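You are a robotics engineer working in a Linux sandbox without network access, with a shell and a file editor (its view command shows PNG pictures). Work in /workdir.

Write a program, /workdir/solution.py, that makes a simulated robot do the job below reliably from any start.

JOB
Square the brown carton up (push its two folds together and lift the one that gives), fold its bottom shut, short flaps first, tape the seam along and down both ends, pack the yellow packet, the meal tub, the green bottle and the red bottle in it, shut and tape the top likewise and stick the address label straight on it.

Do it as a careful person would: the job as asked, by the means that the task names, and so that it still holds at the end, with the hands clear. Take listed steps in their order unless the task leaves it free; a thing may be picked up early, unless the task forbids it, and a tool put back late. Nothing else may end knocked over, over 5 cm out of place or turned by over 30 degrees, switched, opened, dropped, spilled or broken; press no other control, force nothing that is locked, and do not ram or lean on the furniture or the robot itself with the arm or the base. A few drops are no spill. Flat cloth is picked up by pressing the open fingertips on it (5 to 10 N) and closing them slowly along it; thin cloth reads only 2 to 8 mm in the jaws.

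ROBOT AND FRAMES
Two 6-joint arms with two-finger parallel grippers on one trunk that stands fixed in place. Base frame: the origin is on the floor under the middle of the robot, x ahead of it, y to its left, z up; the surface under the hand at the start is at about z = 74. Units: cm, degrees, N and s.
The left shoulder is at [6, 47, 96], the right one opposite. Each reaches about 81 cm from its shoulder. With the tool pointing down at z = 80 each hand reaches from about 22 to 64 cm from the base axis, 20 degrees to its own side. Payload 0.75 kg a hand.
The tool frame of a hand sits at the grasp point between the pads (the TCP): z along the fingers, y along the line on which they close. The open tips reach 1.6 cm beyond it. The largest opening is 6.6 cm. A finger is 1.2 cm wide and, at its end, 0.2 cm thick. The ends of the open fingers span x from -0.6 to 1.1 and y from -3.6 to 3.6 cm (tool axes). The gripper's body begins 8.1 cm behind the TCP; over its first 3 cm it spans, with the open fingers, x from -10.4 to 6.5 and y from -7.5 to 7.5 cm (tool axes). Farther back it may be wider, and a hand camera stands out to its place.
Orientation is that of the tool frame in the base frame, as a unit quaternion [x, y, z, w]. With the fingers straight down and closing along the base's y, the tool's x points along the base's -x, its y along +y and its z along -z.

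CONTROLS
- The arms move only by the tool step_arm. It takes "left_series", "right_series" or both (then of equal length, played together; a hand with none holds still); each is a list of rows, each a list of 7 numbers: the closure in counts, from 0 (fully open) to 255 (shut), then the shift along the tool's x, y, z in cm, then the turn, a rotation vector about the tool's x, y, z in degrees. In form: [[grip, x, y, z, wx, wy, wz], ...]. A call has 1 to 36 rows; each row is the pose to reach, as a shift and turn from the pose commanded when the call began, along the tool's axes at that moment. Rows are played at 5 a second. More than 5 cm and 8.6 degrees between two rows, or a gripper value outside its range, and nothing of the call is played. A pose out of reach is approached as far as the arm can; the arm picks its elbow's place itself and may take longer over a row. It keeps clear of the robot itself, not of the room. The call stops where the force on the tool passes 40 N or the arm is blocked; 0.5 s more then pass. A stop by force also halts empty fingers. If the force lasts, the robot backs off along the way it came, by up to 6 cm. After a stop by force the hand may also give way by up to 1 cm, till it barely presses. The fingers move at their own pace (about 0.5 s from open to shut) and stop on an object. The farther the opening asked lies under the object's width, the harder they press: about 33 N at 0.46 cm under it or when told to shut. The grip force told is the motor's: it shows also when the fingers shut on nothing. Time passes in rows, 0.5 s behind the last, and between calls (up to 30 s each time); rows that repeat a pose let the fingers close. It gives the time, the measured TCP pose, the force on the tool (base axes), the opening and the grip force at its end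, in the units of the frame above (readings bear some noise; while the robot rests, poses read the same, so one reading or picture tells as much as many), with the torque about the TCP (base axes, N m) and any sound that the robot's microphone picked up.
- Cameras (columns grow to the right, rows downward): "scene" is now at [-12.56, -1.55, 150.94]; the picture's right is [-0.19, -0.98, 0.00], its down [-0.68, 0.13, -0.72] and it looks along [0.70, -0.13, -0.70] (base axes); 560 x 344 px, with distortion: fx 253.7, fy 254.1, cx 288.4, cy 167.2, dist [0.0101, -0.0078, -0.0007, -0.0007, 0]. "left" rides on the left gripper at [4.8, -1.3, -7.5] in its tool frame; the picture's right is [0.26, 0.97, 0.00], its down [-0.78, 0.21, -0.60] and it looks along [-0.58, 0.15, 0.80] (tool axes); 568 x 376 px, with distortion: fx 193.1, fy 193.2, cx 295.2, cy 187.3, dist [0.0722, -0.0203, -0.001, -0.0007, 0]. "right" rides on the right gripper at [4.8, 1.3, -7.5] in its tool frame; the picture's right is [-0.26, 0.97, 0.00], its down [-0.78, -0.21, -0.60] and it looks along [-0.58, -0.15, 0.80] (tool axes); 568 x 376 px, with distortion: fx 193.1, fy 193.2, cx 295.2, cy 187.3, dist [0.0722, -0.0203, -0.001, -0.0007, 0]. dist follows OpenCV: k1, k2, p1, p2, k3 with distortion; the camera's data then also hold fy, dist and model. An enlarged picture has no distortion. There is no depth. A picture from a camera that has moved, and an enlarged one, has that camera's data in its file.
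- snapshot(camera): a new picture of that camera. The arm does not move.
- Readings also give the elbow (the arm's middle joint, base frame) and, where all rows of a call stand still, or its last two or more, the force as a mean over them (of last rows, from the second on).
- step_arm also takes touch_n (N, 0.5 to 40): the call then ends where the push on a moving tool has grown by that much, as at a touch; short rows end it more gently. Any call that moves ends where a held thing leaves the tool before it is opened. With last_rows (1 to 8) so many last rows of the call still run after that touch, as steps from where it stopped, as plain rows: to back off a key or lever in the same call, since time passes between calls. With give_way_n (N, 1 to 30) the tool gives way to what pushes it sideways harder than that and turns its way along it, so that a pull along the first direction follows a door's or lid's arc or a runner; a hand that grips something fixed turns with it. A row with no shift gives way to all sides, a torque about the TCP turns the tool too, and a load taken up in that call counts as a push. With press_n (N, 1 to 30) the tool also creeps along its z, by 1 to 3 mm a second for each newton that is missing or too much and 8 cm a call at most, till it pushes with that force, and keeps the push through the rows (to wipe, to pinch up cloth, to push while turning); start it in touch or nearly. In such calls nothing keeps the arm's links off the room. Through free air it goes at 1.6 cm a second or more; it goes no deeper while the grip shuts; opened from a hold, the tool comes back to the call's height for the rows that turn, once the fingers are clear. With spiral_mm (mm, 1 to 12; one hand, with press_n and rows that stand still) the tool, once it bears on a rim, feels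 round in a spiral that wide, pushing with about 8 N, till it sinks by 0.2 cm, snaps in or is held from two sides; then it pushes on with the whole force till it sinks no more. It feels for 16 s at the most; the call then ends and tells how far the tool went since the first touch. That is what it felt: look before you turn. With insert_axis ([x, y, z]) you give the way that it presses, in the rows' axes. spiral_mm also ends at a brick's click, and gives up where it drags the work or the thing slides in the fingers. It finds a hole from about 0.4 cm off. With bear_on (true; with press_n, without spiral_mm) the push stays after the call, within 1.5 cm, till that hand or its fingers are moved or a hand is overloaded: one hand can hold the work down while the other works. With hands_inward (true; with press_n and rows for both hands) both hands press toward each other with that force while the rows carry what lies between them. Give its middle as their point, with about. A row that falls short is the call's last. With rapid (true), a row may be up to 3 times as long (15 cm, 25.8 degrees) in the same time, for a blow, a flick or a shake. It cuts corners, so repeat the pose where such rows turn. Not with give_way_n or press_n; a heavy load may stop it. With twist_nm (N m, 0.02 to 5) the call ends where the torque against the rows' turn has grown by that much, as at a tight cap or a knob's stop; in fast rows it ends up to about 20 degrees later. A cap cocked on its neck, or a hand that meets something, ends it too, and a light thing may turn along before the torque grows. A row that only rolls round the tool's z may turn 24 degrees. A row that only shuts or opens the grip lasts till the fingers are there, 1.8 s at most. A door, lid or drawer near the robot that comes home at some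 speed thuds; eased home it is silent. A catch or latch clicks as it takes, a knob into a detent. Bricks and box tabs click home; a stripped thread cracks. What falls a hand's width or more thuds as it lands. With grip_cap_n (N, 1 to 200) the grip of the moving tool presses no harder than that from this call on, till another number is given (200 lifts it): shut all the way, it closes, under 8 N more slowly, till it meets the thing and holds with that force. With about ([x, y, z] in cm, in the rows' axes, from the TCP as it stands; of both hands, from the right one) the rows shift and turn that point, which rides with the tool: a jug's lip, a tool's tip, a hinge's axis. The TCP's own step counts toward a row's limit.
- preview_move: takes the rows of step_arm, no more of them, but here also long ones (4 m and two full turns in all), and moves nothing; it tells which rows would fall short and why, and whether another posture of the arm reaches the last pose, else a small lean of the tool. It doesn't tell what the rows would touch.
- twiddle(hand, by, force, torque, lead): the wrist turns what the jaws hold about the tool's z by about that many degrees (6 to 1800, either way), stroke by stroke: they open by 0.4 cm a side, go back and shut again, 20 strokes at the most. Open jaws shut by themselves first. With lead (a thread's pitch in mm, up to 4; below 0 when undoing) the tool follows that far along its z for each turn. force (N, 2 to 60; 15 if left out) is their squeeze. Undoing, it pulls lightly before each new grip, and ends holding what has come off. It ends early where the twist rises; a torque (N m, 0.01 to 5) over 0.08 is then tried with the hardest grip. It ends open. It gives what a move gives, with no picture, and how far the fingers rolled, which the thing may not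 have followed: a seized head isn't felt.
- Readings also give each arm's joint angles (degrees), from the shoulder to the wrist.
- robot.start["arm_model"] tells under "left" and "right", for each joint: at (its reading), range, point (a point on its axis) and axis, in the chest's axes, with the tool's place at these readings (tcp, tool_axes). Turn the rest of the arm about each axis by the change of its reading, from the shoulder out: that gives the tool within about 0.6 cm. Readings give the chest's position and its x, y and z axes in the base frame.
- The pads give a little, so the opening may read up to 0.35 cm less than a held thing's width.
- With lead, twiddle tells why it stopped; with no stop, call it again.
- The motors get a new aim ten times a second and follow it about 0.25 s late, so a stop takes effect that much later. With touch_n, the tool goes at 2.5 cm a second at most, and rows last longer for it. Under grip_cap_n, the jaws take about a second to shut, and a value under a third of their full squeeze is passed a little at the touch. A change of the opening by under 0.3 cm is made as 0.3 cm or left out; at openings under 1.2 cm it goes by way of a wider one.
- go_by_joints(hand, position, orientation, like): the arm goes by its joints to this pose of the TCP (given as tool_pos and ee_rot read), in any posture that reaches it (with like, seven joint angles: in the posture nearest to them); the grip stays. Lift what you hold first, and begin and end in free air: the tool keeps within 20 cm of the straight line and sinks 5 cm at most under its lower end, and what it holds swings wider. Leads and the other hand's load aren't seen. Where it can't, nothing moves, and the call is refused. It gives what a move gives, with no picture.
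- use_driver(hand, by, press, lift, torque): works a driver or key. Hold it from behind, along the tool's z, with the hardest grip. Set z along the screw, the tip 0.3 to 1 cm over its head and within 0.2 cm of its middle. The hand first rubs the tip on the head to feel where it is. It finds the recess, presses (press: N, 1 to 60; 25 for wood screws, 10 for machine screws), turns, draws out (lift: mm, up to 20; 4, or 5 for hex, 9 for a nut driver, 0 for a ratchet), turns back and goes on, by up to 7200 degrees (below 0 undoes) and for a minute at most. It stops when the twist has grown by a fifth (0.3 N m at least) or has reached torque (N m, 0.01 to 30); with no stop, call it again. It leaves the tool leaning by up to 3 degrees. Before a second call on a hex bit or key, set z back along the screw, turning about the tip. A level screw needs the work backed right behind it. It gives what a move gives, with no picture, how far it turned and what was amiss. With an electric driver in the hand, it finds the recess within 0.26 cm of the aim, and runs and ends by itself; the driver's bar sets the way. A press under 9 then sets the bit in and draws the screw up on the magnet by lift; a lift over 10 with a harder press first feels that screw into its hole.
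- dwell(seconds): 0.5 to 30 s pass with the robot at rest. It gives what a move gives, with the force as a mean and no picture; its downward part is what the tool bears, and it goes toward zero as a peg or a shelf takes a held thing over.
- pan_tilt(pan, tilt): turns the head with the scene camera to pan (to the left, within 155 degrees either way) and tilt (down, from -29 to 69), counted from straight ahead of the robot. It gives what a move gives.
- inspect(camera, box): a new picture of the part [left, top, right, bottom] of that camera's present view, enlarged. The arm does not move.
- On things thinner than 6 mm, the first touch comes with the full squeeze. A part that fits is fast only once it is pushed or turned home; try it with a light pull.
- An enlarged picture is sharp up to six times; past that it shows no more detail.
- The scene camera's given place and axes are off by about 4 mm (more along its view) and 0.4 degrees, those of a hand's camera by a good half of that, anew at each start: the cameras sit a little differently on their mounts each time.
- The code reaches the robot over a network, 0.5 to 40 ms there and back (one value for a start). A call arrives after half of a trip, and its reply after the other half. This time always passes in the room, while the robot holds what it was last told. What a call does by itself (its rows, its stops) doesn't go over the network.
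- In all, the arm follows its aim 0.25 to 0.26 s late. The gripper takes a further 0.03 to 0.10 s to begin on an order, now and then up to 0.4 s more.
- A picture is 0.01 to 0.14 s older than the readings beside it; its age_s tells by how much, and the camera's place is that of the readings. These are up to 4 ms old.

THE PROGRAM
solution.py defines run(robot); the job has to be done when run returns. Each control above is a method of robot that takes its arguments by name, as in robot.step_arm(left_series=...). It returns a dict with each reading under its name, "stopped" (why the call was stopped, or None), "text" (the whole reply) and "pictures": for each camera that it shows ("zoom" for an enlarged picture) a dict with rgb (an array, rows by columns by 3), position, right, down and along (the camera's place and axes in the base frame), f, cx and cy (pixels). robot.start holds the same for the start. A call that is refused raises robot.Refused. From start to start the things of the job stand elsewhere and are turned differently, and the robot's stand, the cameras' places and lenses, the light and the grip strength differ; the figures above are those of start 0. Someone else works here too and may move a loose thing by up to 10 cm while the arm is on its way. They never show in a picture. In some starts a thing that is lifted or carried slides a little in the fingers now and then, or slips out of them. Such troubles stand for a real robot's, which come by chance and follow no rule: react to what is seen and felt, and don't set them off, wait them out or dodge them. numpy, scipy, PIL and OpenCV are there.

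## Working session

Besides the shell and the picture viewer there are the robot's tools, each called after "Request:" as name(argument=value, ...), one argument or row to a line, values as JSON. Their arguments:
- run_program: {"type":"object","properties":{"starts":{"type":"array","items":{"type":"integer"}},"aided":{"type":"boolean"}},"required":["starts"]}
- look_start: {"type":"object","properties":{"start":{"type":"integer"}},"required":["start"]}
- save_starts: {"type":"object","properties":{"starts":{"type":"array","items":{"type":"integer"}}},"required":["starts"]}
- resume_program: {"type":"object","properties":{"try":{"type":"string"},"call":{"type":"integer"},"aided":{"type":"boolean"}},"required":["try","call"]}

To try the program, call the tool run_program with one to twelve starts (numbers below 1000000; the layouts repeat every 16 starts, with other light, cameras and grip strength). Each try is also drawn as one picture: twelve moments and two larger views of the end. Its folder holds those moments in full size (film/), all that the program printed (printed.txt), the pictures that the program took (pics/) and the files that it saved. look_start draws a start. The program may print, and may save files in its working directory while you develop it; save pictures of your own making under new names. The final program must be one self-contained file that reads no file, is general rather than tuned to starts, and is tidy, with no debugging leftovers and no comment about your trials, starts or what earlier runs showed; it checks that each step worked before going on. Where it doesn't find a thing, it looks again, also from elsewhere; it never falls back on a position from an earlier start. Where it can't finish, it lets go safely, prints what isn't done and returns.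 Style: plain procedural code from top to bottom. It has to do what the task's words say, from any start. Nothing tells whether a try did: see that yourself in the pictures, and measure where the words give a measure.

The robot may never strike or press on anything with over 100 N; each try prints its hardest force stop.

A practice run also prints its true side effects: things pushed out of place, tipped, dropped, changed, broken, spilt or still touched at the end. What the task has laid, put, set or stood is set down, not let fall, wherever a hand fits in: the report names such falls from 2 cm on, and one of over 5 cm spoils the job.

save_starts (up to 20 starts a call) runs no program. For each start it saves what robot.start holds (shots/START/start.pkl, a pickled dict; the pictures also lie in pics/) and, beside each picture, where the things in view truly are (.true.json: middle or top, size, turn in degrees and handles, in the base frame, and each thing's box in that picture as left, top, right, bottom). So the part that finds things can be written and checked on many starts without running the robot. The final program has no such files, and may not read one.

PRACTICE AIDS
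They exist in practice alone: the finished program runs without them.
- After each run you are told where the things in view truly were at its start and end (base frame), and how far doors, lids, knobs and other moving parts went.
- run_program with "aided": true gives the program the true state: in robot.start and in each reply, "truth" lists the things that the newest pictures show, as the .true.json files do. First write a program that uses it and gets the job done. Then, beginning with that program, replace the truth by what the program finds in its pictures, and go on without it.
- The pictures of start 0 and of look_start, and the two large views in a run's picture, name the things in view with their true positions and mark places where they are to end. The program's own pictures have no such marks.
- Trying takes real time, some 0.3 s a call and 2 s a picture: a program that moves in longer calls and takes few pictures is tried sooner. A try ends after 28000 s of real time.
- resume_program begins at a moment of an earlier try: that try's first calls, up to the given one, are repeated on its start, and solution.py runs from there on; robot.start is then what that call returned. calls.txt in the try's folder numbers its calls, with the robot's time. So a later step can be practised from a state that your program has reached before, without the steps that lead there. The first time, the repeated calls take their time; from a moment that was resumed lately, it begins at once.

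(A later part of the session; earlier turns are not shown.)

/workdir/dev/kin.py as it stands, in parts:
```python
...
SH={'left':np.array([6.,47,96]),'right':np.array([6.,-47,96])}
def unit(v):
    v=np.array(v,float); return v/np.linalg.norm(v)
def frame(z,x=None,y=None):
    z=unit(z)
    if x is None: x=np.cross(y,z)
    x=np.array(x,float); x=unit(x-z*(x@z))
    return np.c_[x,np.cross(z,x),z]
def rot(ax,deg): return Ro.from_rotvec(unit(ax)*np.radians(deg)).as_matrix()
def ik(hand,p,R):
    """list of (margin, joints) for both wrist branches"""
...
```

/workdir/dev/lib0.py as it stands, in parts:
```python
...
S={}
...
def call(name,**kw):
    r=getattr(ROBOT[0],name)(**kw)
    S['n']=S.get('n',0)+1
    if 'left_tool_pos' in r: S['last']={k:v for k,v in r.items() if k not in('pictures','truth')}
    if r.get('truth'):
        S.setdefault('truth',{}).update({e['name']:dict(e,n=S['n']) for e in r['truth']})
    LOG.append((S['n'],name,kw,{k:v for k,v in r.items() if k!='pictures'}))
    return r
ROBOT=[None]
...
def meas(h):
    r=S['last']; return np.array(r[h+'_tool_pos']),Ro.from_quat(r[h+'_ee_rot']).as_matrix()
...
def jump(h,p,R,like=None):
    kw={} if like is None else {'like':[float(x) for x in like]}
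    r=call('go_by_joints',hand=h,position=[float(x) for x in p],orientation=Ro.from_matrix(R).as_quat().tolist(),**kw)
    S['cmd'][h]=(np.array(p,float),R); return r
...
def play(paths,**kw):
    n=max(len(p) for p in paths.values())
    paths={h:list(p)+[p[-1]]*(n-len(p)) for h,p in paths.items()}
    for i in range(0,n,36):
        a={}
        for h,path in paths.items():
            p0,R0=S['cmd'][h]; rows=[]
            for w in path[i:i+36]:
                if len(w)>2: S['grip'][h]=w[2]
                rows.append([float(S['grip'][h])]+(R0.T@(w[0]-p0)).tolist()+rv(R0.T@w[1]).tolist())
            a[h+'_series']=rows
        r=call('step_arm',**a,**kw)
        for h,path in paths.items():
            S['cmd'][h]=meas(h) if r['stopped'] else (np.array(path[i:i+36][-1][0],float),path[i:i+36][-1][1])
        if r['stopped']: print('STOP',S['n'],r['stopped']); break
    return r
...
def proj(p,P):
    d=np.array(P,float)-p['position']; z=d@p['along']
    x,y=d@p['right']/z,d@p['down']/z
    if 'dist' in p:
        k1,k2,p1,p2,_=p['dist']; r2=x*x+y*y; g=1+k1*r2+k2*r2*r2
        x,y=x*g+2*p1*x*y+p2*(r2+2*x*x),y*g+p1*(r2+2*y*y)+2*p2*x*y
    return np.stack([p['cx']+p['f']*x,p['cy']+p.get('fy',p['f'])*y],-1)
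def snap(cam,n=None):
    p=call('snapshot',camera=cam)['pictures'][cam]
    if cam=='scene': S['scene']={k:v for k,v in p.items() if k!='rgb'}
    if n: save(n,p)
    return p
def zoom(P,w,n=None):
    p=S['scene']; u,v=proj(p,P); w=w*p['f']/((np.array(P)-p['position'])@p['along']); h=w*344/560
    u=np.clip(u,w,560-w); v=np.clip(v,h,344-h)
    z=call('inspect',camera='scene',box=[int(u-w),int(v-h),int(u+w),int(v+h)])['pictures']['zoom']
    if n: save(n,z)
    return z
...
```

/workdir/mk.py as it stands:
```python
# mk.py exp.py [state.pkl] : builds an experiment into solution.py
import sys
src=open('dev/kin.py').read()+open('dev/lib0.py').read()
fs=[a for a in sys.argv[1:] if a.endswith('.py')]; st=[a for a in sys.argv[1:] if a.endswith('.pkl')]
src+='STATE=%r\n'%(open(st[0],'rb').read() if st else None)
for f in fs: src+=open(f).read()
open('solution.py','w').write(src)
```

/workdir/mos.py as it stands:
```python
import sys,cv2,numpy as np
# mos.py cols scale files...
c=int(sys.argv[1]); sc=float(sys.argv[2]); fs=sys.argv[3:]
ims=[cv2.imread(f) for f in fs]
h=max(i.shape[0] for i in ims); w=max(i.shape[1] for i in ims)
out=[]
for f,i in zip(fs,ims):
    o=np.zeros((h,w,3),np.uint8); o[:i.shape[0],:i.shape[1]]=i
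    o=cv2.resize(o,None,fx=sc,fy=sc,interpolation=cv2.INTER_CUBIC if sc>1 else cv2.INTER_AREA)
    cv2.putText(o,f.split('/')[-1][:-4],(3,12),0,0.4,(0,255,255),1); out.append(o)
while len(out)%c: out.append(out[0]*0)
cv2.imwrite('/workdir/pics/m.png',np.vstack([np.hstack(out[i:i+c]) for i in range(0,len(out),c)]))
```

Request:
run_program(
  starts=[6],
)

```text
start 6: the program ran to its end; ended at 21 s after 20 calls; force stops 3, the hardest at 48 N; side effects: none; picture: runs/006_start6/film.png
truly, at the start (base frame, cm): brown carton middle [50.0, -4.0, 74.2], turned -90.0 degrees; yellow packet middle [54.6, 31.7, 75.7], turned -180.0 degrees; brown carton inside top [45.3, -4.0, 81.8], turned -90.0 degrees; meal tub middle [49.8, 24.4, 76.2], turned 177.0 degrees; green bottle middle [33.6, 21.8, 78.2], turned -9.0 degrees; red bottle middle [49.0, 13.8, 78.2], turned 50.0 degrees; address label middle [61.0, 17.0, 81.5], turned -90.0 degrees; brown carton left bottom flap middle [41.3, -0.5, 74.8], turned to 0.0 degrees (shut 90.0, open 0.0); brown carton front bottom flap middle [40.9, -4.0, 74.2], turned to 0.0 degrees (shut 90.0, open 0.0); brown carton back bottom flap middle [40.9, -19.0, 75.1], turned to 0.0 degrees (shut 90.0, open 0.0); brown carton left wall middle [50.0, -0.5, 74.8], turned to 2.0 degrees (shut 90.0, open 0.0); label feeder middle [63.6, 17.0, 77.7], turned -90.0 degrees; brown carton back wall middle [50.0, -19.0, 75.1], turned to 178.0 degrees (shut 90.0, open 0.0); brown carton left top flap middle [58.7, -0.5, 74.8], turned to 0.0 degrees (shut 90.0, open 0.0)
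truly, at the end (base frame, cm): brown carton middle [50.0, -4.0, 74.2], turned -90.0 degrees; yellow packet middle [54.6, 31.7, 75.7], turned -180.0 degrees; brown carton inside top [45.3, -4.0, 81.8], turned -90.0 degrees; meal tub middle [49.8, 24.4, 76.2], turned 177.0 degrees; green bottle middle [33.6, 21.8, 78.2], turned -9.0 degrees; red bottle middle [49.0, 13.8, 78.2], turned 50.0 degrees; address label middle [61.0, 17.0, 81.5], turned -90.0 degrees; red tape gun middle [51.4, -42.1, 76.9], turned 10.0 degrees; brown carton left bottom flap middle [41.3, -0.5, 74.8], turned to 0.0 degrees (shut 90.0, open 0.0); label feeder middle [63.6, 17.0, 77.7], turned -90.0 degrees; brown carton left wall middle [50.0, -0.5, 74.8], turned to 2.0 degrees (shut 90.0, open 0.0); brown carton front bottom flap middle [40.9, -4.0, 74.2], turned to 0.0 degrees (shut 90.0, open 0.0); brown carton back bottom flap middle [40.9, -19.0, 75.1], turned to 0.0 degrees (shut 90.0, open 0.0); brown carton back wall middle [50.0, -19.0, 75.1], turned to 178.0 degrees (shut 90.0, open 0.0); brown carton left top flap middle [58.7, -0.5, 74.8], turned to 0.0 degrees (shut 90.0, open 0.0)
truly, parts that move: brown carton left bottom flap turns from 90 (shut) to 0 (open) degrees: 0 at the start, 0 to 0 on the way, 0 at the end; brown carton front bottom flap turns from 90 (shut) to 0 (open) degrees: 0 at the start, 0 to 0 on the way, 0 at the end; brown carton back bottom flap turns from 90 (shut) to 0 (open) degrees: 0 at the start, 0 to 0 on the way, 0 at the end; brown carton left wall turns from 90 (shut) to 0 (open) degrees: 2 at the start, 2 to 2 on the way, 2 at the end; brown carton back wall turns from 90 (shut) to 0 (open) degrees: 178 at the start, 178 to 178 on the way, 178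 at the end; brown carton left top flap turns from 90 (shut) to 0 (open) degrees: 0 at the start, 0 to 0 on the way, 0 at the end
1]
left_ee_rot: [0.002, 1.0, 0.007, -0.008]
left_force: [-2.3, 2.0, -0.2]
left_wrist_torque: [-0.06, -0.02, -0.04]
left_finger_gap: 6.59
left_gripper_force: 0.0
left_joint angles: [39.7, 4.0, 0.0, 87.8, -0.1, 89.5, 39.5]
left_elbow: [12.19, 41.92, 125.5]
rig
 r 4 p [ 39.95 -59.84  75.56] e [0. 0. 0.] er [0. 0. 0.] F [0.4, 0.5, 2.5] gap 0.0
 r 5 p [ 39.95 -59.84  75.56] e [0. 0. 0.] er [-0.1  0.   0. ] F [0.1, 0.9, 1.5] gap 0.0
right hand would fall short: row 2 (row 2: joint 2 at its end (1 is at the shoulder); short by 35.6 cm and 0.0 degrees; no clear posture reaches the last pose from here)
 r 7 p [ 39.4  -59.71  84.17] e [-0.6   0.29 -0.83] er [ 0.3  1.4 -0.2] F [-0.6, 1.6, -3.8] gap 0.0
 r 8 p [ 39.39 -59.71  84.2 ] e [-0.61  0.29 -0.8 ] er [ 0.3  1.4 -0.2] F [-2.5, 0.9, -1.1] gap 0.0
78 r 9 p [ 39.95 -59.91  77.75] e [-0.05  0.09 -0.25] er [ 0.1  0.3 -0.2] F [1.4, 0.1, 2.3] gap 0.0
77 r 10 p [ 39.96 -59.88  76.85] e [-0.04  0.12 -0.15] er [ 0.1  0.3 -0.2] F [1.1, -0.1, 1.8] gap 0.0
76 r 11 p [ 39.97 -59.85  75.83] e [-0.03  0.15 -0.17] er [ 0.1  0.3 -0.2] F [0.6, -0.4, 2.3] gap 0.0
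75 r 12 p [ 40.02 -59.91  75.52] e [0.02 0.09 0.52] er [ 0.   0.2 -0.1] F [-3.2, 1.4, 22.7] gap 0.0
STOP 13 stopped in row 1 (right hand): the force on the tool passed its limit at 44 N (the readings are from after the stop); the commanded pose is now the measured one
74 r 13 p [ 40.03 -60.15  75.6 ] e [0. 0. 0.] er [0. 0. 0.] F [0.3, -0.7, -0.6] gap 0.0
STOP 14 stopped in row 1 (right hand): the force on the tool passed its limit at 48 N (the readings are from after the stop); the commanded pose is now the measured one
73 r 14 p [ 40.06 -60.16  75.56] e [0. 0. 0.] er [0. 0. 0.] F [-2.5, 1.0, 3.9] gap 0.0
74 r 15 p [ 40.09 -60.2   75.53] e [ 0.09 -0.2   1.53] er [-0.6 -0.7 -0.1] F [-15.9, 4.6, 36.3] gap 0.02
STOP 16 stopped in row 1 (right hand): the force on the tool passed its limit at 40 N (the readings are from after the stop); the commanded pose is now the measured one
75 r 16 p [ 40.06 -60.17  75.57] e [0. 0. 0.] er [0. 0. 0.] F [-0.5, 0.5, 3.5] gap 0.02
76 r 17 p [ 39.95 -60.05  75.59] e [-0.05 -0.05 -0.41] er [-0.2 -0.3 -0.5] F [3.6, -1.8, -3.3] gap 0.0
77 r 18 p [ 39.86 -60.01  76.42] e [-0.14 -0.01 -0.58] er [-0.1 -0.  -0.3] F [3.1, -0.8, -3.4] gap 0.0
78 r 19 p [ 39.83 -60.    77.44] e [-0.17  0.   -0.56] er [-0.1 -0.  -0.3] F [2.6, -1.0, -4.1] gap 0.0
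79 r 20 p [ 39.64 -59.91  78.33] e [-0.36  0.09 -0.67] er [ 0.1  0.3 -0.3] F [0.0, -0.2, -3.8] gap 0.0
real 25
```

```bash
cd /workdir; cd $(ls -d runs/*/ | tail -1); head -c 2200 printed.txt; ls pics | wc -l
```

```text
 r 1 p [ 39.78 -59.76  84.1 ] e [-0.22  0.24 -0.9 ] er [ 0.6  1.5 -0.2] F [6.9, -2.2, -2.4] gap 6.59
dict_keys([])
{'stopped': None, 'text': 'right hand would fall short: row 2 (row 2: joint 2 at its end (1 is at the shoulder); short by 35.3 cm and 0.0 degrees; no clear posture reaches the last pose from here)', 'right hand would fall short': 'row 2 (row 2: joint 2 at its end (1 is at the shoulder); short by 35.3 cm and 0.0 degrees; no clear posture reaches the last pose from here)', 'pictures': {}}
STOP 4 stopped in row 21 (right hand): the force on the tool changed by as much as was asked; the commanded pose now lies on the row's line, as far along as the tool got
t: 8.6
left_tool_pos: [34.92, 23.01, 104.61]
left_ee_rot: [0.002, 1.0, 0.007, -0.008]
left_force: [-2.3, 2.0, -0.2]
left_wrist_torque: [-0.06, -0.02, -0.04]
left_finger_gap: 6.59
left_gripper_force: 0.0
left_joint angles: [39.7, 4.0, 0.0, 87.8, -0.1, 89.5, 39.5]
left_elbow: [12.19, 41.92, 125.5]
rig
 r 4 p [ 39.95 -59.84  75.56] e [0. 0. 0.] er [0. 0. 0.] F [0.4, 0.5, 2.5] gap 0.0
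 r 5 p [ 39.95 -59.84  75.56] e [0. 0. 0.] er [-0.1  0.   0. ] F [0.1, 0.9, 1.5] gap 0.0
right hand would fall short: row 2 (row 2: joint 2 at its end (1 is at the shoulder); short by 35.6 cm and 0.0 degrees; no clear posture reaches the last pose from here)
 r 7 p [ 39.4  -59.71  84.17] e [-0.6   0.29 -0.83] er [ 0.3  1.4 -0.2] F [-0.6, 1.6, -3.8] gap 0.0
 r 8 p [ 39.39 -59.71  84.2 ] e [-0.61  0.29 -0.8 ] er [ 0.3  1.4 -0.2] F [-2.5, 0.9, -1.1] gap 0.0
78 r 9 p [ 39.95 -59.91  77.75] e [-0.05  0.09 -0.25] er [ 0.1  0.3 -0.2] F [1.4, 0.1, 2.3] gap 0.0
77 r 10 p [ 39.96 -59.88  76.85] e [-0.04  0.12 -0.15] er [ 0.1  0.3 -0.2] F [1.1, -0.1, 1.8] gap 0.0
76 r 11 p [ 39.97 -59.85  75.83] e [-0.03  0.15 -0.17] er [ 0.1  0.3 -0.2] F [0.6, -0.4, 2.3] gap 0.0
75 r 12 p [ 40.02 -59.91  75.52] e [0.02 0.09 0.52] er [ 0.   0.2 -0.1] F [-3.2, 1.4, 22.7] gap 0.0
STOP 13 stopped in row 1 (right hand): the force on the tool passed its limit at 44 N (the readings are from after the stop); the commanded pose is now the measured one
74 r 13 p [ 40.03 -60.15  75.6 ] e [0. 0. 0.] er [0. 0. 0.] F [0.3, -0.7, -0.6] gap 0.0
STOP 14 stopped in ro6
```

```bash
cd /workdir; python3 - <<'E'
s=open('dev/lib0.py').read()
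s=s.replace("S={}\n","S={}\nimport builtins\ndef print(*a): builtins.print(*a,file=open('out.txt','a'))\n",1)
s=s.replace("""            S['cmd'][h]=meas(h) if r['stopped'] else (np.array(path[i:i+36][-1][0],float),path[i:i+36][-1][1])
""","""            part=[S['cmd'][h]]+path[i:i+36]
            if not r['stopped']: S['cmd'][h]=(np.array(part[-1][0],float),part[-1][1])
            elif "row's line" in r['stopped']:
                k=int(r['stopped'].split('row ')[1].split()[0].strip(':')); a0,b0=part[k-1][0],part[k][0]; d=b0-a0
                t=(meas(h)[0]-a0)@d/(d@d) if d@d>1e-6 else 1
                S['cmd'][h]=(a0+t*d,part[k][1])
            else: S['cmd'][h]=meas(h)
""")
open('dev/lib0.py','w').write(s)
E
cat > dev/e2.py <<'E'
def main():
    D=frame([0,0,-1],[-1,0,0])
    jump('right',[25,-68,100],D); jump('left',[25,60,105],D)
    call('pan_tilt',pan=-9,tilt=50); snap('scene','sc'); zoom([50,-11.5,75],24,'sz')
    rng=np.random.default_rng(1)
    for h,sg in(('right',-1),('left',1)):
        k=0
        while k<12:
            C=np.array([50,-11.5,75]); d=unit([rng.uniform(-1.1,.1),sg*rng.uniform(-.2,1.),1]); cam=C+d*rng.uniform(28,36)
            look=unit([-.58,.15*sg,.8])-.42*np.array([-.78,.21*sg,-.6])
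            R=rot(d,rng.uniform(0,360))@Ro.align_vectors([-d],[unit(look)])[0].as_matrix()
            P=cam-R@[4.8,-1.3*sg,-7.5]
            m,q=ik(h,P,R)[0]
            if m<8 or abs(q[4])>100 or P[2]<88 or q[5]<15: continue
            try: jump(h,P,R,q)
            except ROBOT[0].Refused as e: print(e); continue
            call('dwell',seconds=.5)
            snap(h,f'{h}{k:02d}'); k+=1
        jump(h,[35,30*sg,105],D,ik(h,[35,30*sg,105],D)[0][1]); jump(h,[25,65*sg,105],D)
E
python3 mk.py dev/e2.py
```

```text
(no output)
```

Request:
run_program(
  starts=[6,7,10,14],
)

```text
start 6: the program ran to its end; ended at 100 s after 81 calls; force stops 0; side effects: none; picture: runs/007_start6/film.png
truly, at the start (base frame, cm): brown carton middle [50.0, -4.0, 74.2], turned -90.0 degrees; yellow packet middle [54.6, 31.7, 75.7], turned -180.0 degrees; brown carton inside top [45.3, -4.0, 81.8], turned -90.0 degrees; meal tub middle [49.8, 24.4, 76.2], turned 177.0 degrees; green bottle middle [33.6, 21.8, 78.2], turned -9.0 degrees; red bottle middle [49.0, 13.8, 78.2], turned 50.0 degrees; address label middle [61.0, 17.0, 81.5], turned -90.0 degrees; brown carton left bottom flap middle [41.3, -0.5, 74.8], turned to 0.0 degrees (shut 90.0, open 0.0); brown carton front bottom flap middle [40.9, -4.0, 74.2], turned to 0.0 degrees (shut 90.0, open 0.0); brown carton back bottom flap middle [40.9, -19.0, 75.1], turned to 0.0 degrees (shut 90.0, open 0.0); brown carton left wall middle [50.0, -0.5, 74.8], turned to 2.0 degrees (shut 90.0, open 0.0); label feeder middle [63.6, 17.0, 77.7], turned -90.0 degrees; brown carton back wall middle [50.0, -19.0, 75.1], turned to 178.0 degrees (shut 90.0, open 0.0); brown carton left top flap middle [58.7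, -0.5, 74.8], turned to 0.0 degrees (shut 90.0, open 0.0)
truly, at the end (base frame, cm): brown carton middle [50.0, -4.0, 74.2], turned -90.0 degrees; yellow packet middle [54.6, 31.7, 75.7], turned -180.0 degrees; brown carton inside top [45.3, -4.0, 81.8], turned -90.0 degrees; meal tub middle [49.8, 24.4, 76.2], turned 177.0 degrees; green bottle middle [33.6, 21.8, 78.2], turned -9.0 degrees; red bottle middle [49.0, 13.8, 78.2], turned 50.0 degrees; address label middle [61.0, 17.0, 81.5], turned -90.0 degrees
truly, parts that move: brown carton left bottom flap turns from 90 (shut) to 0 (open) degrees: 0 at the start, 0 to 0 on the way, 0 at the end; brown carton front bottom flap turns from 90 (shut) to 0 (open) degrees: 0 at the start, 0 to 0 on the way, 0 at the end; brown carton back bottom flap turns from 90 (shut) to 0 (open) degrees: 0 at the start, 0 to 0 on the way, 0 at the end; brown carton left wall turns from 90 (shut) to 0 (open) degrees: 2 at the start, 2 to 2 on the way, 2 at the end; brown carton back wall turns from 90 (shut) to 0 (open) degrees: 178 at the start, 178 to 178 on the way, 178 at the end; brown carton left top flap turns from 90 (shut) to 0 (open) degrees: 0 at the start, 0 to 0 on the way, 0 at the end; brown carton right bottom flap turns from 90 (shut) to 0 (open) degrees: -0 at the start, -0 to -0 on the way, -0 at the end; brown carton back top flap turns from 90 (shut) to 0 (open) degrees: 0 at the start, 0 to 0 on the way, 0 at the end

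start 7: the program ran to its end; ended at 102 s after 81 calls; force stops 0; side effects: none; picture: runs/007_start7/film.png
truly, at the start (base frame, cm): yellow packet middle [56.8, 30.1, 75.7], turned 31.0 degrees; brown carton inside top [45.3, -4.0, 81.8], turned -90.0 degrees; meal tub middle [50.5, 15.0, 76.2], turned -90.0 degrees; green bottle middle [39.9, 20.0, 78.2], turned 118.0 degrees; red bottle middle [39.1, 31.3, 78.2], turned -18.0 degrees; address label middle [61.0, 17.0, 81.5], turned -90.0 degrees; brown carton front bottom flap middle [40.9, -4.0, 74.2], turned to 0.0 degrees (shut 90.0, open 0.0); brown carton left bottom flap middle [41.3, -0.5, 74.8], turned to 0.0 degrees (shut 90.0, open 0.0); brown carton back bottom flap middle [40.9, -19.0, 75.1], turned to 0.0 degrees (shut 90.0, open 0.0); brown carton left wall middle [50.0, -0.5, 74.8], turned to 2.0 degrees (shut 90.0, open 0.0); brown carton back wall middle [50.0, -19.0, 75.1], turned to 178.0 degrees (shut 90.0, open 0.0); brown carton left top flap middle [58.7, -0.5, 74.8], turned to 0.0 degrees (shut 90.0, open 0.0); brown carton front top flap middle [59.1, -4.0, 74.2], turned to 0.0 degrees (shut 90.0, open 0.0); brown carton back top flap middle [59.1, -19.0, 75.1], turned to 0.0 degrees (shut 90.0, open 0.0); label feeder middle [63.6, 17.0, 77.7], turned -90.0 degrees
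truly, at the end (base frame, cm): brown carton middle [50.0, -4.0, 74.2], turned -90.0 degrees; yellow packet middle [56.8, 30.1, 75.7], turned 31.0 degrees; brown carton inside top [45.3, -4.0, 81.8], turned -90.0 degrees; meal tub middle [50.5, 15.0, 76.2], turned -90.0 degrees; green bottle middle [39.9, 20.0, 78.2], turned 118.0 degrees; red bottle middle [39.1, 31.3, 78.2], turned -18.0 degrees; address label middle [61.0, 17.0, 81.5], turned -90.0 degrees
truly, parts that move: brown carton front bottom flap turns from 90 (shut) to 0 (open) degrees: 0 at the start, 0 to 0 on the way, 0 at the end; brown carton left bottom flap turns from 90 (shut) to 0 (open) degrees: 0 at the start, 0 to 0 on the way, 0 at the end; brown carton back bottom flap turns from 90 (shut) to 0 (open) degrees: 0 at the start, 0 to 0 on the way, 0 at the end; brown carton left wall turns from 90 (shut) to 0 (open) degrees: 2 at the start, 2 to 2 on the way, 2 at the end; brown carton back wall turns from 90 (shut) to 0 (open) degrees: 178 at the start, 178 to 178 on the way, 178 at the end; brown carton left top flap turns from 90 (shut) to 0 (open) degrees: 0 at the start, 0 to 0 on the way, 0 at the end; brown carton front top flap turns from 90 (shut) to 0 (open) degrees: 0 at the start, 0 to 0 on the way, 0 at the end; brown carton back top flap turns from 90 (shut) to 0 (open) degrees: 0 at the start, 0 to 0 on the way, 0 at the end

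start 10: the program ran to its end; ended at 100 s after 81 calls; force stops 0; side effects: none; picture: runs/007_start10/film.png
truly, at the start (base frame, cm): yellow packet middle [47.2, 32.0, 75.7], turned 40.0 degrees; brown carton inside top [45.3, -4.0, 81.8], turned -90.0 degrees; meal tub middle [33.6, 28.9, 76.2], turned -23.0 degrees; green bottle middle [43.5, 13.2, 78.2], turned -60.0 degrees; red bottle middle [36.0, 18.2, 78.2], turned -110.0 degrees; address label middle [61.0, 17.0, 81.5], turned -90.0 degrees; brown carton front bottom flap middle [40.9, -4.0, 74.2], turned to 0.0 degrees (shut 90.0, open 0.0); brown carton left bottom flap middle [41.3, -0.5, 74.8], turned to 0.0 degrees (shut 90.0, open 0.0); brown carton back bottom flap middle [40.9, -19.0, 75.1], turned to 0.0 degrees (shut 90.0, open 0.0); brown carton left wall middle [50.0, -0.5, 74.8], turned to 2.0 degrees (shut 90.0, open 0.0); brown carton back wall middle [50.0, -19.0, 75.1], turned to 178.0 degrees (shut 90.0, open 0.0); brown carton left top flap middle [58.7, -0.5, 74.8], turned to 0.0 degrees (shut 90.0, open 0.0); brown carton front top flap middle [59.1, -4.0, 74.2], turned to 0.0 degrees (shut 90.0, open 0.0); brown carton back top flap middle [59.1, -19.0, 75.1], turned to 0.0 degrees (shut 90.0, open 0.0); label feeder middle [63.6, 17.0, 77.7], turned -90.0 degrees; red tape gun middle [51.4, -42.1, 76.9], turned 10.0 degrees
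truly, at the end (base frame, cm): brown carton middle [50.0, -4.0, 74.2], turned -90.0 degrees; yellow packet middle [47.2, 32.0, 75.7], turned 40.0 degrees; brown carton inside top [45.3, -4.0, 81.8], turned -90.0 degrees; meal tub middle [33.6, 28.9, 76.2], turned -23.0 degrees; green bottle middle [43.5, 13.2, 78.2], turned -60.0 degrees; red bottle middle [36.0, 18.2, 78.2], turned -110.0 degrees; address label middle [61.0, 17.0, 81.5], turned -90.0 degrees
truly, parts that move: brown carton front bottom flap turns from 90 (shut) to 0 (open) degrees: 0 at the start, 0 to 0 on the way, 0 at the end; brown carton left bottom flap turns from 90 (shut) to 0 (open) degrees: 0 at the start, 0 to 0 on the way, 0 at the end; brown carton back bottom flap turns from 90 (shut) to 0 (open) degrees: 0 at the start, 0 to 0 on the way, 0 at the end; brown carton left wall turns from 90 (shut) to 0 (open) degrees: 2 at the start, 2 to 2 on the way, 2 at the end; brown carton back wall turns from 90 (shut) to 0 (open) degrees: 178 at the start, 178 to 178 on the way, 178 at the end; brown carton left top flap turns from 90 (shut) to 0 (open) degrees: 0 at the start, 0 to 0 on the way, 0 at the end; brown carton front top flap turns from 90 (shut) to 0 (open) degrees: 0 at the start, 0 to 0 on the way, 0 at the end; brown carton back top flap turns from 90 (shut) to 0 (open) degrees: 0 at the start, 0 to 0 on the way, 0 at the end

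start 14: the program ran to its end; ended at 100 s after 81 calls; force stops 0; side effects: none; picture: runs/007_start14/film.png
truly, at the start (base frame, cm): brown carton middle [50.0, -4.0, 74.2], turned -90.0 degrees; yellow packet middle [51.1, 12.9, 75.7], turned -40.0 degrees; brown carton inside top [45.3, -4.0, 81.8], turned -90.0 degrees; meal tub middle [34.1, 16.1, 76.2], turned -94.0 degrees; green bottle middle [50.1, 21.9, 78.2], turned 104.0 degrees; red bottle middle [42.2, 32.7, 78.2], turned -29.0 degrees; address label middle [61.0, 17.0, 81.5], turned -90.0 degrees; brown carton back bottom flap middle [40.9, -19.0, 75.1], turned to 0.0 degrees (shut 90.0, open 0.0); brown carton front bottom flap middle [40.9, -4.0, 74.2], turned to 0.0 degrees (shut 90.0, open 0.0); brown carton left bottom flap middle [41.3, -0.5, 74.8], turned to 0.0 degrees (shut 90.0, open 0.0); brown carton back wall middle [50.0, -19.0, 75.1], turned to 178.0 degrees (shut 90.0, open 0.0); brown carton left wall middle [50.0, -0.5, 74.8], turned to 2.0 degrees (shut 90.0, open 0.0); brown carton back top flap middle [59.1, -19.0, 75.1], turned to 0.0 degrees (shut 90.0, open 0.0); brown carton front top flap middle [59.1, -4.0, 74.2], turned to 0.0 degrees (shut 90.0, open 0.0); brown carton left top flap middle [58.7, -0.5, 74.8], turned to 0.0 degrees (shut 90.0, open 0.0); label feeder middle [63.6, 17.0, 77.7], turned -90.0 degrees
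truly, at the end (base frame, cm): brown carton middle [50.0, -4.0, 74.2], turned -90.0 degrees; yellow packet middle [51.1, 12.9, 75.7], turned -40.0 degrees; brown carton inside top [45.3, -4.0, 81.8], turned -90.0 degrees; meal tub middle [34.1, 16.1, 76.2], turned -94.0 degrees; green bottle middle [50.1, 21.9, 78.2], turned 104.0 degrees; red bottle middle [42.2, 32.7, 78.2], turned -29.0 degrees; address label middle [61.0, 17.0, 81.5], turned -90.0 degrees
truly, parts that move: brown carton back bottom flap turns from 90 (shut) to 0 (open) degrees: 0 at the start, 0 to 0 on the way, 0 at the end; brown carton front bottom flap turns from 90 (shut) to 0 (open) degrees: 0 at the start, 0 to 0 on the way, 0 at the end; brown carton left bottom flap turns from 90 (shut) to 0 (open) degrees: 0 at the start, 0 to 0 on the way, 0 at the end; brown carton back wall turns from 90 (shut) to 0 (open) degrees: 178 at the start, 178 to 178 on the way, 178 at the end; brown carton left wall turns from 90 (shut) to 0 (open) degrees: 2 at the start, 2 to 2 on the way, 2 at the end; brown carton back top flap turns from 90 (shut) to 0 (open) degrees: 0 at the start, 0 to 0 on the way, 0 at the end; brown carton front top flap turns from 90 (shut) to 0 (open) degrees: 0 at the start, 0 to 0 on the way, 0 at the end; brown carton left top flap turns from 90 (shut) to 0 (open) degrees: 0 at the start, 0 to 0 on the way, 0 at the end
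```

```bash
cd /workdir; cd $(ls -d runs/*/ | tail -1); cat out.txt; python3 ../../mos.py 4 .7 sz.png right0[0-2].png left0[0-3].png
```

```text
real 164
```

View /workdir/pics/m.png

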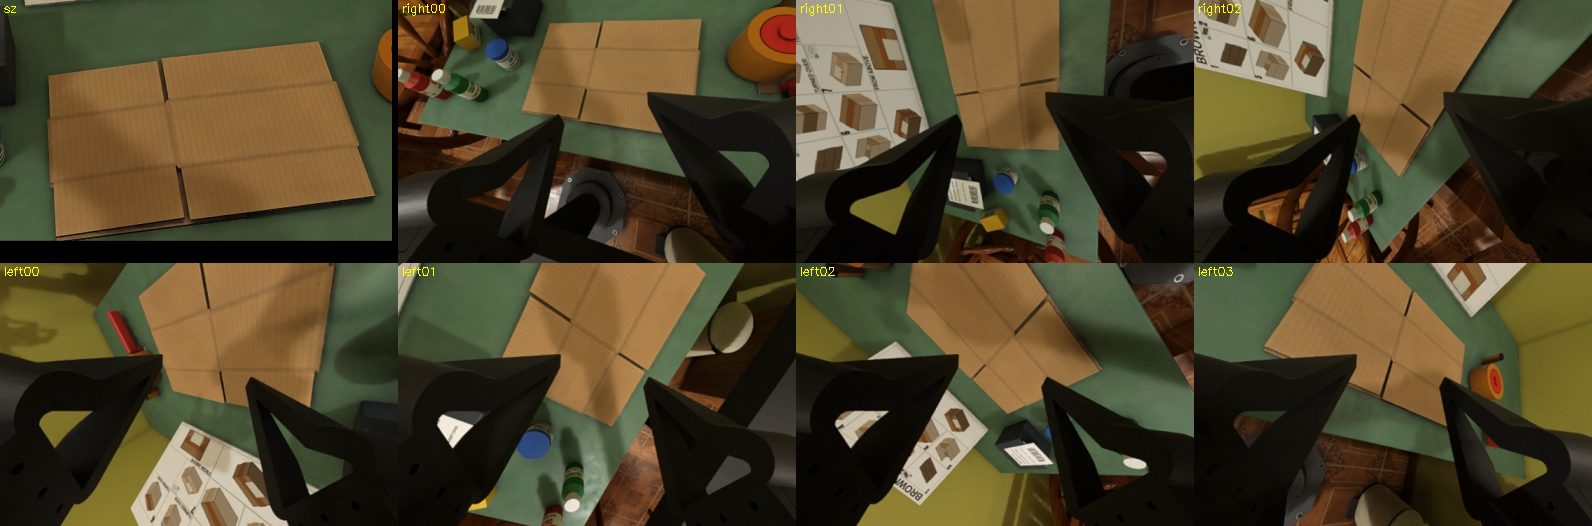

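```bash
cd /workdir; cat > dev/off.py <<'E'
import sys,glob; sys.path.insert(0,'/workdir/dev')
STATE=None
exec(open('/workdir/dev/kin.py').read()); exec(open('/workdir/dev/lib0.py').read()); print=builtins.print
from scipy.optimize import least_squares
from scipy.ndimage import map_coordinates
def ld(f): return pickle.load(open(f,'rb'))
def samp(im,uv): return map_coordinates(im,[uv[...,1],uv[...,0]],order=1,mode='nearest')
def shifted(p,x):
    R=Ro.from_rotvec(x[3:],degrees=True).as_matrix()
    return dict(p,position=p['position']+x[:3],right=R@p['right'],down=R@p['down'],along=R@p['along'])
def ray(p,uv):
    uv=np.array(uv,float)
    if 'dist' in p:
        K=np.array([[p['f'],0,p['cx']],[0,p['fy'],p['cy']],[0,0,1]])
        xy=cv2.undistortPoints(uv.reshape(-1,1,2),K,np.array(p['dist'],float)).reshape(uv.shape)
    else: xy=(uv-[p['cx'],p['cy']])/p['f']
    return xy[...,:1]*p['right']+xy[...,1:]*p['down']+p['along']
def onz(p,uv,z):
    d=ray(p,uv); return p['position']+d*((z-p['position'][2])/d[...,2:])
E
cat > dev/cal1.py <<'E'
from off import *
def top(p):
    im=p['rgb'].astype(float); r,g,b=im[...,0],im[...,1],im[...,2]
    m=(r>1.2*g)&(r<1.9*g)&(g>1.3*b)&(r>45)
    return m
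def zt(y): return np.where(y<-8,75.25,75.25-(y+8)/15*.5)
def model(w=12.9,w2=12.5):
    segs=[((50-w,-29.7),(50-w,-8.5),(-1,0)),((50-w2,-7.3),(50-w2,6.4),(-1,0)),((50+w,-29.7),(50+w,-8.5),(1,0)),((50+w2,-7.3),(50+w2,6.4),(1,0)),
      ((38,-29.9),(44,-29.9),(0,-1)),((56,-29.9),(62,-29.9),(0,-1)),((45.3,-30.2),(54.7,-30.2),(0,-1)),((45.3,7.2),(54.7,7.2),(0,1)),((38,6.9),(44,6.9),(0,1)),((56,6.9),(62,6.9),(0,1))]
    P=[];N=[]
    for a,b,n in segs:
        for t in np.linspace(0,1,int(np.hypot(a[0]-b[0],a[1]-b[1])*2)):
            x,y=np.array(a)*(1-t)+np.array(b)*t; P.append([x,y,float(zt(y))]); N.append([*n,0])
    return np.array(P),np.array(N)
if __name__=='__main__':
  out=[];ims=[]
  for d in sorted(glob.glob('/workdir/runs/007_*')):
    sz=ld(d+'/sz.pk')
    X,Y=np.meshgrid(np.arange(30,70,.25),np.arange(-37,14,.25),indexing='ij'); G=np.stack([X,Y,zt(Y)],-1)
    m=top(sz); n,lab,stt,_=cv2.connectedComponentsWithStats(m.astype('u1')); m=lab==1+np.argmax(stt[1:,4])
    red=sz['rgb'][...,0].astype(float); m&=red>.55*np.median(red[m])
    T=samp(m.astype(float),proj(sz,G)-.5); c=(G*T[...,None]).sum((0,1))/T.sum()
    print(d,'scene centroid',c,'area',T.sum()/16)
    sz=shifted(sz,np.r_[50-c[0],-11.65-c[1],0,0,0,0]); T=samp(m.astype(float),proj(sz,G)-.5)
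    near=cv2.dilate((T>.5).astype('u1'),np.ones((25,25),'u1'))>0
    for f in sorted(glob.glob(d+'/left*.pk')+glob.glob(d+'/right*.pk')):
        p=ld(f); h='left' if 'left' in f else 'right'
        fm=np.zeros((376,568),'u1')
        poly=np.array([[0,250],[45,205],[125,208],[225,155],[245,170],[205,376],[0,376]]),np.array([[348,122],[568,128],[568,376],[480,376],[350,160]])
        for q in poly: cv2.fillPoly(fm,[q if h=='right' else np.c_[590-q[:,0],q[:,1]]],1)
        if h=='left': fm[125:,:30]=1
        m=top(p); red=p['rgb'][...,0].astype(float); m&=red>.6*cv2.dilate(red*m,np.ones((7,7)))
        m=m.astype(float); x=np.zeros(6)
        for sg in (8,4,2,1):
            uv=proj(shifted(p,x),G); ok=near&(uv[...,0]>3)&(uv[...,0]<564)&(uv[...,1]>3)&(uv[...,1]<372)&(samp(fm.astype(float),uv)<.1)&(((G-p['position'])@p['along'])/np.linalg.norm(G-p['position'],axis=-1)>.5)
            def res(x):
                e=(samp(m,proj(shifted(p,x),G)-.5)-T)*ok
                return np.r_[cv2.GaussianBlur(e,(0,0),sg)[::2,::2].ravel(),x[:3]*.03,x[3:]*.01]
            for it in range(4):
                r0=res(x); J=np.stack([(res(x+e*.1)-res(x-e*.1))/.2 for e in np.eye(6)],1); x=x-np.linalg.lstsq(J,r0,rcond=None)[0]
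        P=np.array(p['last'][h+'_tool_pos']); R=Ro.from_quat(p['last'][h+'_ee_rot']).as_matrix()
        dR=Ro.from_rotvec(x[3:],degrees=True).as_matrix(); dp=p['position']+x[:3]+dR@(P-p['position'])-P
        out.append(dict(d=d,h=h,q=np.array(p['last'][h+'_joint angles']),x=x,dp=dp,R=R,P=P,cam=p['position'],H=J.T@J,c=r0@r0))
        if d.endswith('14'): print(h[0],out[-1]['q'].round(),'dp',dp,'rot',x[3:].round(1),'tool',(R.T@x[3:]).round(1),round(r0@r0,1))
  pickle.dump(out,open('/workdir/dev/cal1.pk','wb'))
E
cd dev; time python3 cal1.py
```

```text
/workdir/runs/007_start10 scene centroid [ 50.15 -11.38  75.15] area 934.2959675336808
/workdir/runs/007_start14 scene centroid [ 49.56 -11.03  75.14] area 912.1849554136786
l [34. 53.  0. 46. 40. 71. -7.] dp [-1.47 -0.24 -1.36] rot [ 4.5 -4.4 -4.9] tool [-5.1  2.3  5.8] 18.6
l [ 45.  47.   0.  43.  15.  66. 150.] dp [ 0.13 -0.09 -0.57] rot [ 4.8 -3.2 -4.6] tool [ 1.9 -3.8  6.1] 9.7
l [ 62.  38.   0.  59. -12.  58.  93.] dp [ 0.19 -0.74  0.1 ] rot [ 6.2 -4.7 -4.1] tool [-2.2 -4.5  7.2] 12.4
l [ 77.  39.   0.  86. -73.  50. -40.] dp [-0.24 -1.45  1.2 ] rot [ 4.  -6.4 -4.7] tool [-3.3  3.9  7.3] 21.4
l [ 51.  30.   0.  73.   9.  46. 121.] dp [ 0.12 -0.64 -0.14] rot [ 6.1 -3.4 -5.9] tool [-1.3 -4.   8. ] 15.0
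l [ 59.  28.   0.  83. -15.  42.  11.] dp [-0.4  -0.66 -0.13] rot [ 6.  -5.4 -5. ] tool [-4.2  1.1  8.5] 17.1
l [  66.   27.    0.   92.  -46.   28. -162.] dp [-0.1  -1.02  0.08] rot [ 5.7 -6.6 -5.4] tool [ 2.9 -0.2  9.8] 8.0
l [41. 32.  0. 73. 27. 54. -5.] dp [-0.64 -0.21 -0.8 ] rot [ 5.2 -3.6 -6.7] tool [-3.6  3.1  7.9] 18.9
l [56. 47.  0. 46. -3. 64. 66.] dp [ 0.27 -0.51 -0.29] rot [ 6.1 -4.3 -4.3] tool [-4.2 -3.3  6.8] 7.9
l [ 77.  53.   0.  49. -52.  69. -83.] dp [-0.21 -1.24  1.1 ] rot [ 5.4 -6.  -2.5] tool [1.  5.9 6.1] 14.6
l [28. 53.  0. 42. 48. 78. 58.] dp [-0.41 -0.62 -1.4 ] rot [ 4.8 -2.3 -5.8] tool [-6.1 -2.1  4.5] 25.0
l [34. 31.  0. 87. 54. 45.  9.] dp [-1.36 -0.82 -1.17] rot [ 4.1 -3.7 -7.4] tool [-4.2  2.1  8. ] 27.9
r [ 64.  -2.   0. 135. -82.  34. -72.] dp [ 1.71 -0.68  0.13] rot [-2.3 -2.2 -0.7] tool [-2.4  1.2 -1.8] 5.4
r [ 61.  54.   0.  25. -31. 110. -39.] dp [-0.04 -0.95 -0.36] rot [-2.3  0.4 -0.8] tool [-0.6  2.4 -0.3] 3.1
r [ 68.  19.   0. 114. -65.  51. -12.] dp [ 1.46 -0.82  0.31] rot [-2.6 -1.3 -0.7] tool [-0.3  2.7 -1.4] 7.4
r [ 8. 39.  0. 67. 43. 87. 23.] dp [ 0.21  0.1  -0.31] rot [0.  2.1 3.2] tool [ 1.9  3.2 -0.9] 11.0
r [  31.    1.    0.  119.   14.   29. -111.] dp [ 0.32 -0.44 -0.75] rot [-1.7  2.4  2.3] tool [-2.9 -1.5 -1.7] 9.9
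r [ 60.   6.   0. 120. -49.  40.  26.] dp [ 1.21 -0.62 -0.14] rot [-3.3 -0.6 -0.6] tool [ 1.5  2.6 -1.6] 6.9
r [  6.  10.   0. 127.  80.  48.  38.] dp [ 0.12  1.01 -0.04] rot [ 1.1 -0.3  3. ] tool [ 2.1  1.9 -1.7] 14.1
r [  35.   18.    0.   86.    2.   62. -101.] dp [ 0.45 -0.98 -0.62] rot [-1.6  2.5  1.6] tool [-2.8 -1.1 -1.5] 9.3
r [ 28.  -4.   0. 133.  44.  22. -34.] dp [ 0.04  0.45 -0.88] rot [-0.3  1.1  3.2] tool [-1.8  2.  -2. ] 11.5
r [ 52.   4.   0. 135. -93.  21.  13.] dp [ 1.87 -0.98  0.36] rot [-2.  -1.6 -0. ] tool [ 0.4  1.8 -1.8] 12.0
r [  8.  32.   0.  75.  38.  84. -24.] dp [ 0.07  0.18 -0.39] rot [0.2 1.8 3.2] tool [-1.   3.2 -1.4] 14.0
r [  74.   24.    0.  102.  -59.   64. -101.] dp [ 1.51 -0.68  0.34] rot [-3.1 -1.2 -1. ] tool [-3.1 -0.2 -1.7] 4.9
/workdir/runs/007_start6 scene centroid [ 49.52 -11.59  75.15] area 928.7547604963911
/workdir/runs/007_start7 scene centroid [ 48.34 -11.64  75.15] area 920.8184558286681
real	0m37.181s
user	1m13.287s
sys	0m0.096s
```

```bash
cd /workdir/dev; cat >> kin.py <<'E'
def chain(hand,q):
    """axes and points of the six joints, and the tool pose"""
    m=-1 if hand=='left' else 1
    q=np.radians([q[0]*m,q[1],q[-4],q[-3]*m,q[-2],q[-1]*m])
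    A=Ro.from_euler('Z',q[0]).as_matrix(); s=SH[hand]; up=q[1]+np.radians(11.24)
    e=s+30.58*A@[np.sin(up),0,np.cos(up)]
    F=A@Ro.from_euler('Y',q[1]+q[2]).as_matrix(); w=e+30*F[:,2]
    G=F@Ro.from_euler('Z',q[3]).as_matrix(); R=G@Ro.from_euler('YZ',q[4:]).as_matrix()
    return np.array([m*A[:,2],A[:,1],A[:,1],m*F[:,2],G[:,1],m*R[:,2]]),np.array([s,s,e,w,w,w]),w+19.97*R[:,2],R
E
cat > cal2.py <<'E'
from off import *
O=ld('cal1.pk')
def skew(v): return np.array([[0,-v[2],v[1]],[v[2],0,-v[0]],[-v[1],v[0],0]])
def feats(o):
    ax,pt,P,R=chain(o['h'],o['q'])
    J=np.vstack([np.cross(ax,o['cam']-pt).T*np.pi/180,ax.T])
    g=np.array([0,0,-9.81]); ms=[(0.8,(pt[1]+pt[2])/2,2),(.75,(pt[2]+pt[3])/2,3),(.75,pt[3]+R[:,2]*8-R[:,0]*1.0,6)]
    tau=np.array([sum(ax[j]@np.cross((c-pt[j])/100,m*g) for m,c,k in ms if j<k) for j in range(6)])
    Z=np.zeros((3,3))
    return dict(j=J,tt=np.vstack([R,Z]),tr=np.vstack([Z,R])[:,:2],bt=np.vstack([np.eye(3),Z]),g=(J*tau)[:,1:],s=(J*np.tanh(tau/.03))[:,3:])
for keys in (['j'],['j','tt'],['j','bt'],['j','g'],['j','tt','g'],['j','tt','bt','g']):
  print(keys)
  for d in sorted(set(o['d'] for o in O)):
    for h in SH:
        oo=[o for o in O if o['d']==d and o['h']==h and o['c']<60]
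        A=np.vstack([np.hstack([feats(o)[k] for k in keys]) for o in oo]); b=np.concatenate([o['x'] for o in oo])
        Ws=[np.linalg.cholesky(np.linalg.inv(np.linalg.inv(o['H'])*1+np.diag([.1]*3+[.25]*3)**2)).T for o in oo]
        from scipy.linalg import block_diag
        W=block_diag(*Ws)
        x=np.linalg.solve(A.T@W.T@W@A+np.eye(A.shape[1])*.2,A.T@W.T@W@b); r=(A@x-b).reshape(-1,6)
        rp=np.array([ri[:3]+np.cross(np.radians(ri[3:]),o['P']-o['cam']) for ri,o in zip(r,oo)])
        print(' ',d[-2:],h[0],len(oo),'tcp %.2f rot %.2f'%(np.sqrt((rp**2).sum(1).mean()),np.sqrt((r[:,3:]**2).sum(1).mean())),x.round(1) if len(keys)!=4 and keys!=['j','bt'] else '')
E
python3 cal2.py
```

```text
['j']
  10 l 12 tcp 1.64 rot 2.85 [ 0.3 -1.4  1.6  1.2 -3.2 -2.5]
  10 r 12 tcp 0.63 rot 0.94 [-0.8 -0.7  1.   3.1 -2.6  3.3]
  14 l 12 tcp 0.54 rot 1.08 [ 1.7  1.4 -2.  -5.6  2.3 -2.8]
  14 r 12 tcp 0.65 rot 0.89 [-0.4  1.7 -1.8 -0.6  3.2 -1.5]
  t6 l 12 tcp 0.42 rot 0.89 [-0.5  0.   0.   0.6  0.6 -1. ]
  t6 r 12 tcp 0.52 rot 0.92 [ 0.1 -0.   0.2 -0.1 -1.3  1.1]
  t7 l 12 tcp 0.67 rot 1.39 [-1.1  0.6 -1.6  2.1  2.3 -1.5]
  t7 r 12 tcp 0.51 rot 0.91 [-0.2 -0.2  0.2  0.9 -0.8 -0.8]
['j', 'tt']
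  10 l 12 tcp 1.50 rot 2.88 [ 0.4 -1.1  1.1  1.3 -2.9 -2.5 -0.4  0.2 -0.2]
  10 r 12 tcp 0.47 rot 0.87 [-0.8  0.3  0.2  2.9 -2.3  3.4 -0.2  0.1 -0.6]
  14 l 12 tcp 0.49 rot 1.07 [ 1.7  1.1 -1.6 -5.7  2.2 -2.8  0.  -0.2  0.1]
  14 r 12 tcp 0.54 rot 0.96 [-0.4  0.4 -0.8 -0.7  2.9 -1.5 -0.1  0.1  0.7]
  t6 l 12 tcp 0.43 rot 0.91 [-0.5 -0.3  0.3  0.7  0.6 -1.  -0.   0.1  0.2]
  t6 r 12 tcp 0.50 rot 0.89 [ 0.1  0.2 -0.  -0.1 -1.3  1.   0.1 -0.  -0.1]
  t7 l 12 tcp 0.62 rot 1.42 [-1.1  0.3 -1.2  2.1  2.1 -1.6  0.2  0.   0.2]
  t7 r 12 tcp 0.45 rot 0.90 [-0.2  0.3 -0.2  0.9 -0.9 -0.8  0.2  0.1 -0.2]
['j', 'bt']
  10 l 12 tcp 1.54 rot 2.52 
  10 r 12 tcp 0.45 rot 0.87 
  14 l 12 tcp 0.42 rot 0.89 
  14 r 12 tcp 0.36 rot 0.64 
  t6 l 12 tcp 0.33 rot 0.73 
  t6 r 12 tcp 0.41 rot 0.70 
  t7 l 12 tcp 0.55 rot 1.07 
  t7 r 12 tcp 0.43 rot 0.75 
['j', 'g']
  10 l 12 tcp 1.64 rot 2.87 [ 0.3 -1.5  2.4  1.2 -3.  -2.5  0.  -0.3  1.3 -0.7 -1.6]
  10 r 12 tcp 0.57 rot 1.01 [-0.8 -1.7  1.5  3.1 -2.5  3.2  0.1 -0.1  1.2  1.2 -0.7]
  14 l 12 tcp 0.50 rot 1.00 [ 1.7  1.4  1.5 -5.7  2.3 -2.7  0.  -1.1 -1.3  1.   0.3]
  14 r 12 tcp 0.60 rot 0.97 [-0.4  2.5 -0.9 -0.7  3.2 -1.3 -0.1 -0.4 -1.5 -0.5 -1.3]
  t6 l 12 tcp 0.41 rot 0.88 [-0.5 -0.2  1.   0.6  0.5 -1.   0.  -0.3 -0.6  0.7  0.1]
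  t6 r 12 tcp 0.52 rot 0.89 [ 0.1 -0.2  0.4 -0.1 -1.3  1.   0.  -0.1  0.   0.5 -1.1]
  t7 l 12 tcp 0.66 rot 1.42 [-1.1  1.5 -0.6  2.   2.3 -1.4 -0.1 -0.3 -0.6  0.1 -0.1]
  t7 r 12 tcp 0.49 rot 0.89 [-0.3 -0.8 -0.5  0.9 -0.9 -0.9  0.1  0.3  0.2  0.1 -0.6]
['j', 'tt', 'g']
  10 l 12 tcp 1.47 rot 2.88 [ 0.4 -1.   1.1  1.3 -2.7 -2.5 -0.4  0.2 -0.1 -0.   0.1  0.7 -2.  -1.3]
  10 r 12 tcp 0.46 rot 0.87 [-0.8 -0.6  0.3  3.  -2.4  3.3 -0.2  0.1 -0.5  0.1  0.1  0.6  0.1 -1.3]
  14 l 12 tcp 0.44 rot 0.96 [ 1.7  1.6  0.9 -5.7  2.2 -2.7  0.1 -0.2 -0.1  0.  -0.9 -1.4  1.2  0.2]
  14 r 12 tcp 0.52 rot 0.93 [-0.4  1.1  0.3 -0.7  3.1 -1.4 -0.   0.1  0.6 -0.1 -0.5 -0.7  0.4 -0.6]
  t6 l 12 tcp 0.42 rot 0.88 [-0.6 -0.4  1.2  0.6  0.5 -1.  -0.   0.   0.1  0.  -0.3 -0.5  0.7  0.1]
  t6 r 12 tcp 0.50 rot 0.87 [ 0.1 -0.   0.3 -0.1 -1.3  1.   0.1 -0.  -0.1  0.  -0.1 -0.   0.5 -1.2]
  t7 l 12 tcp 0.61 rot 1.44 [-1.1  1.1  0.3  2.   2.1 -1.5  0.2  0.   0.1 -0.1 -0.5 -0.3  0.6 -0. ]
  t7 r 12 tcp 0.44 rot 0.87 [-0.2 -0.4 -0.3  1.  -0.9 -0.9  0.2  0.1 -0.2  0.1  0.1  0.3  0.3 -0.9]
['j', 'tt', 'bt', 'g']
  10 l 12 tcp 1.34 rot 2.51 
  10 r 12 tcp 0.43 rot 0.82 
  14 l 12 tcp 0.35 rot 0.82 
  14 r 12 tcp 0.34 rot 0.62 
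  t6 l 12 tcp 0.33 rot 0.72 
  t6 r 12 tcp 0.38 rot 0.64 
  t7 l 12 tcp 0.48 rot 1.05 
  t7 r 12 tcp 0.38 rot 0.71 
```

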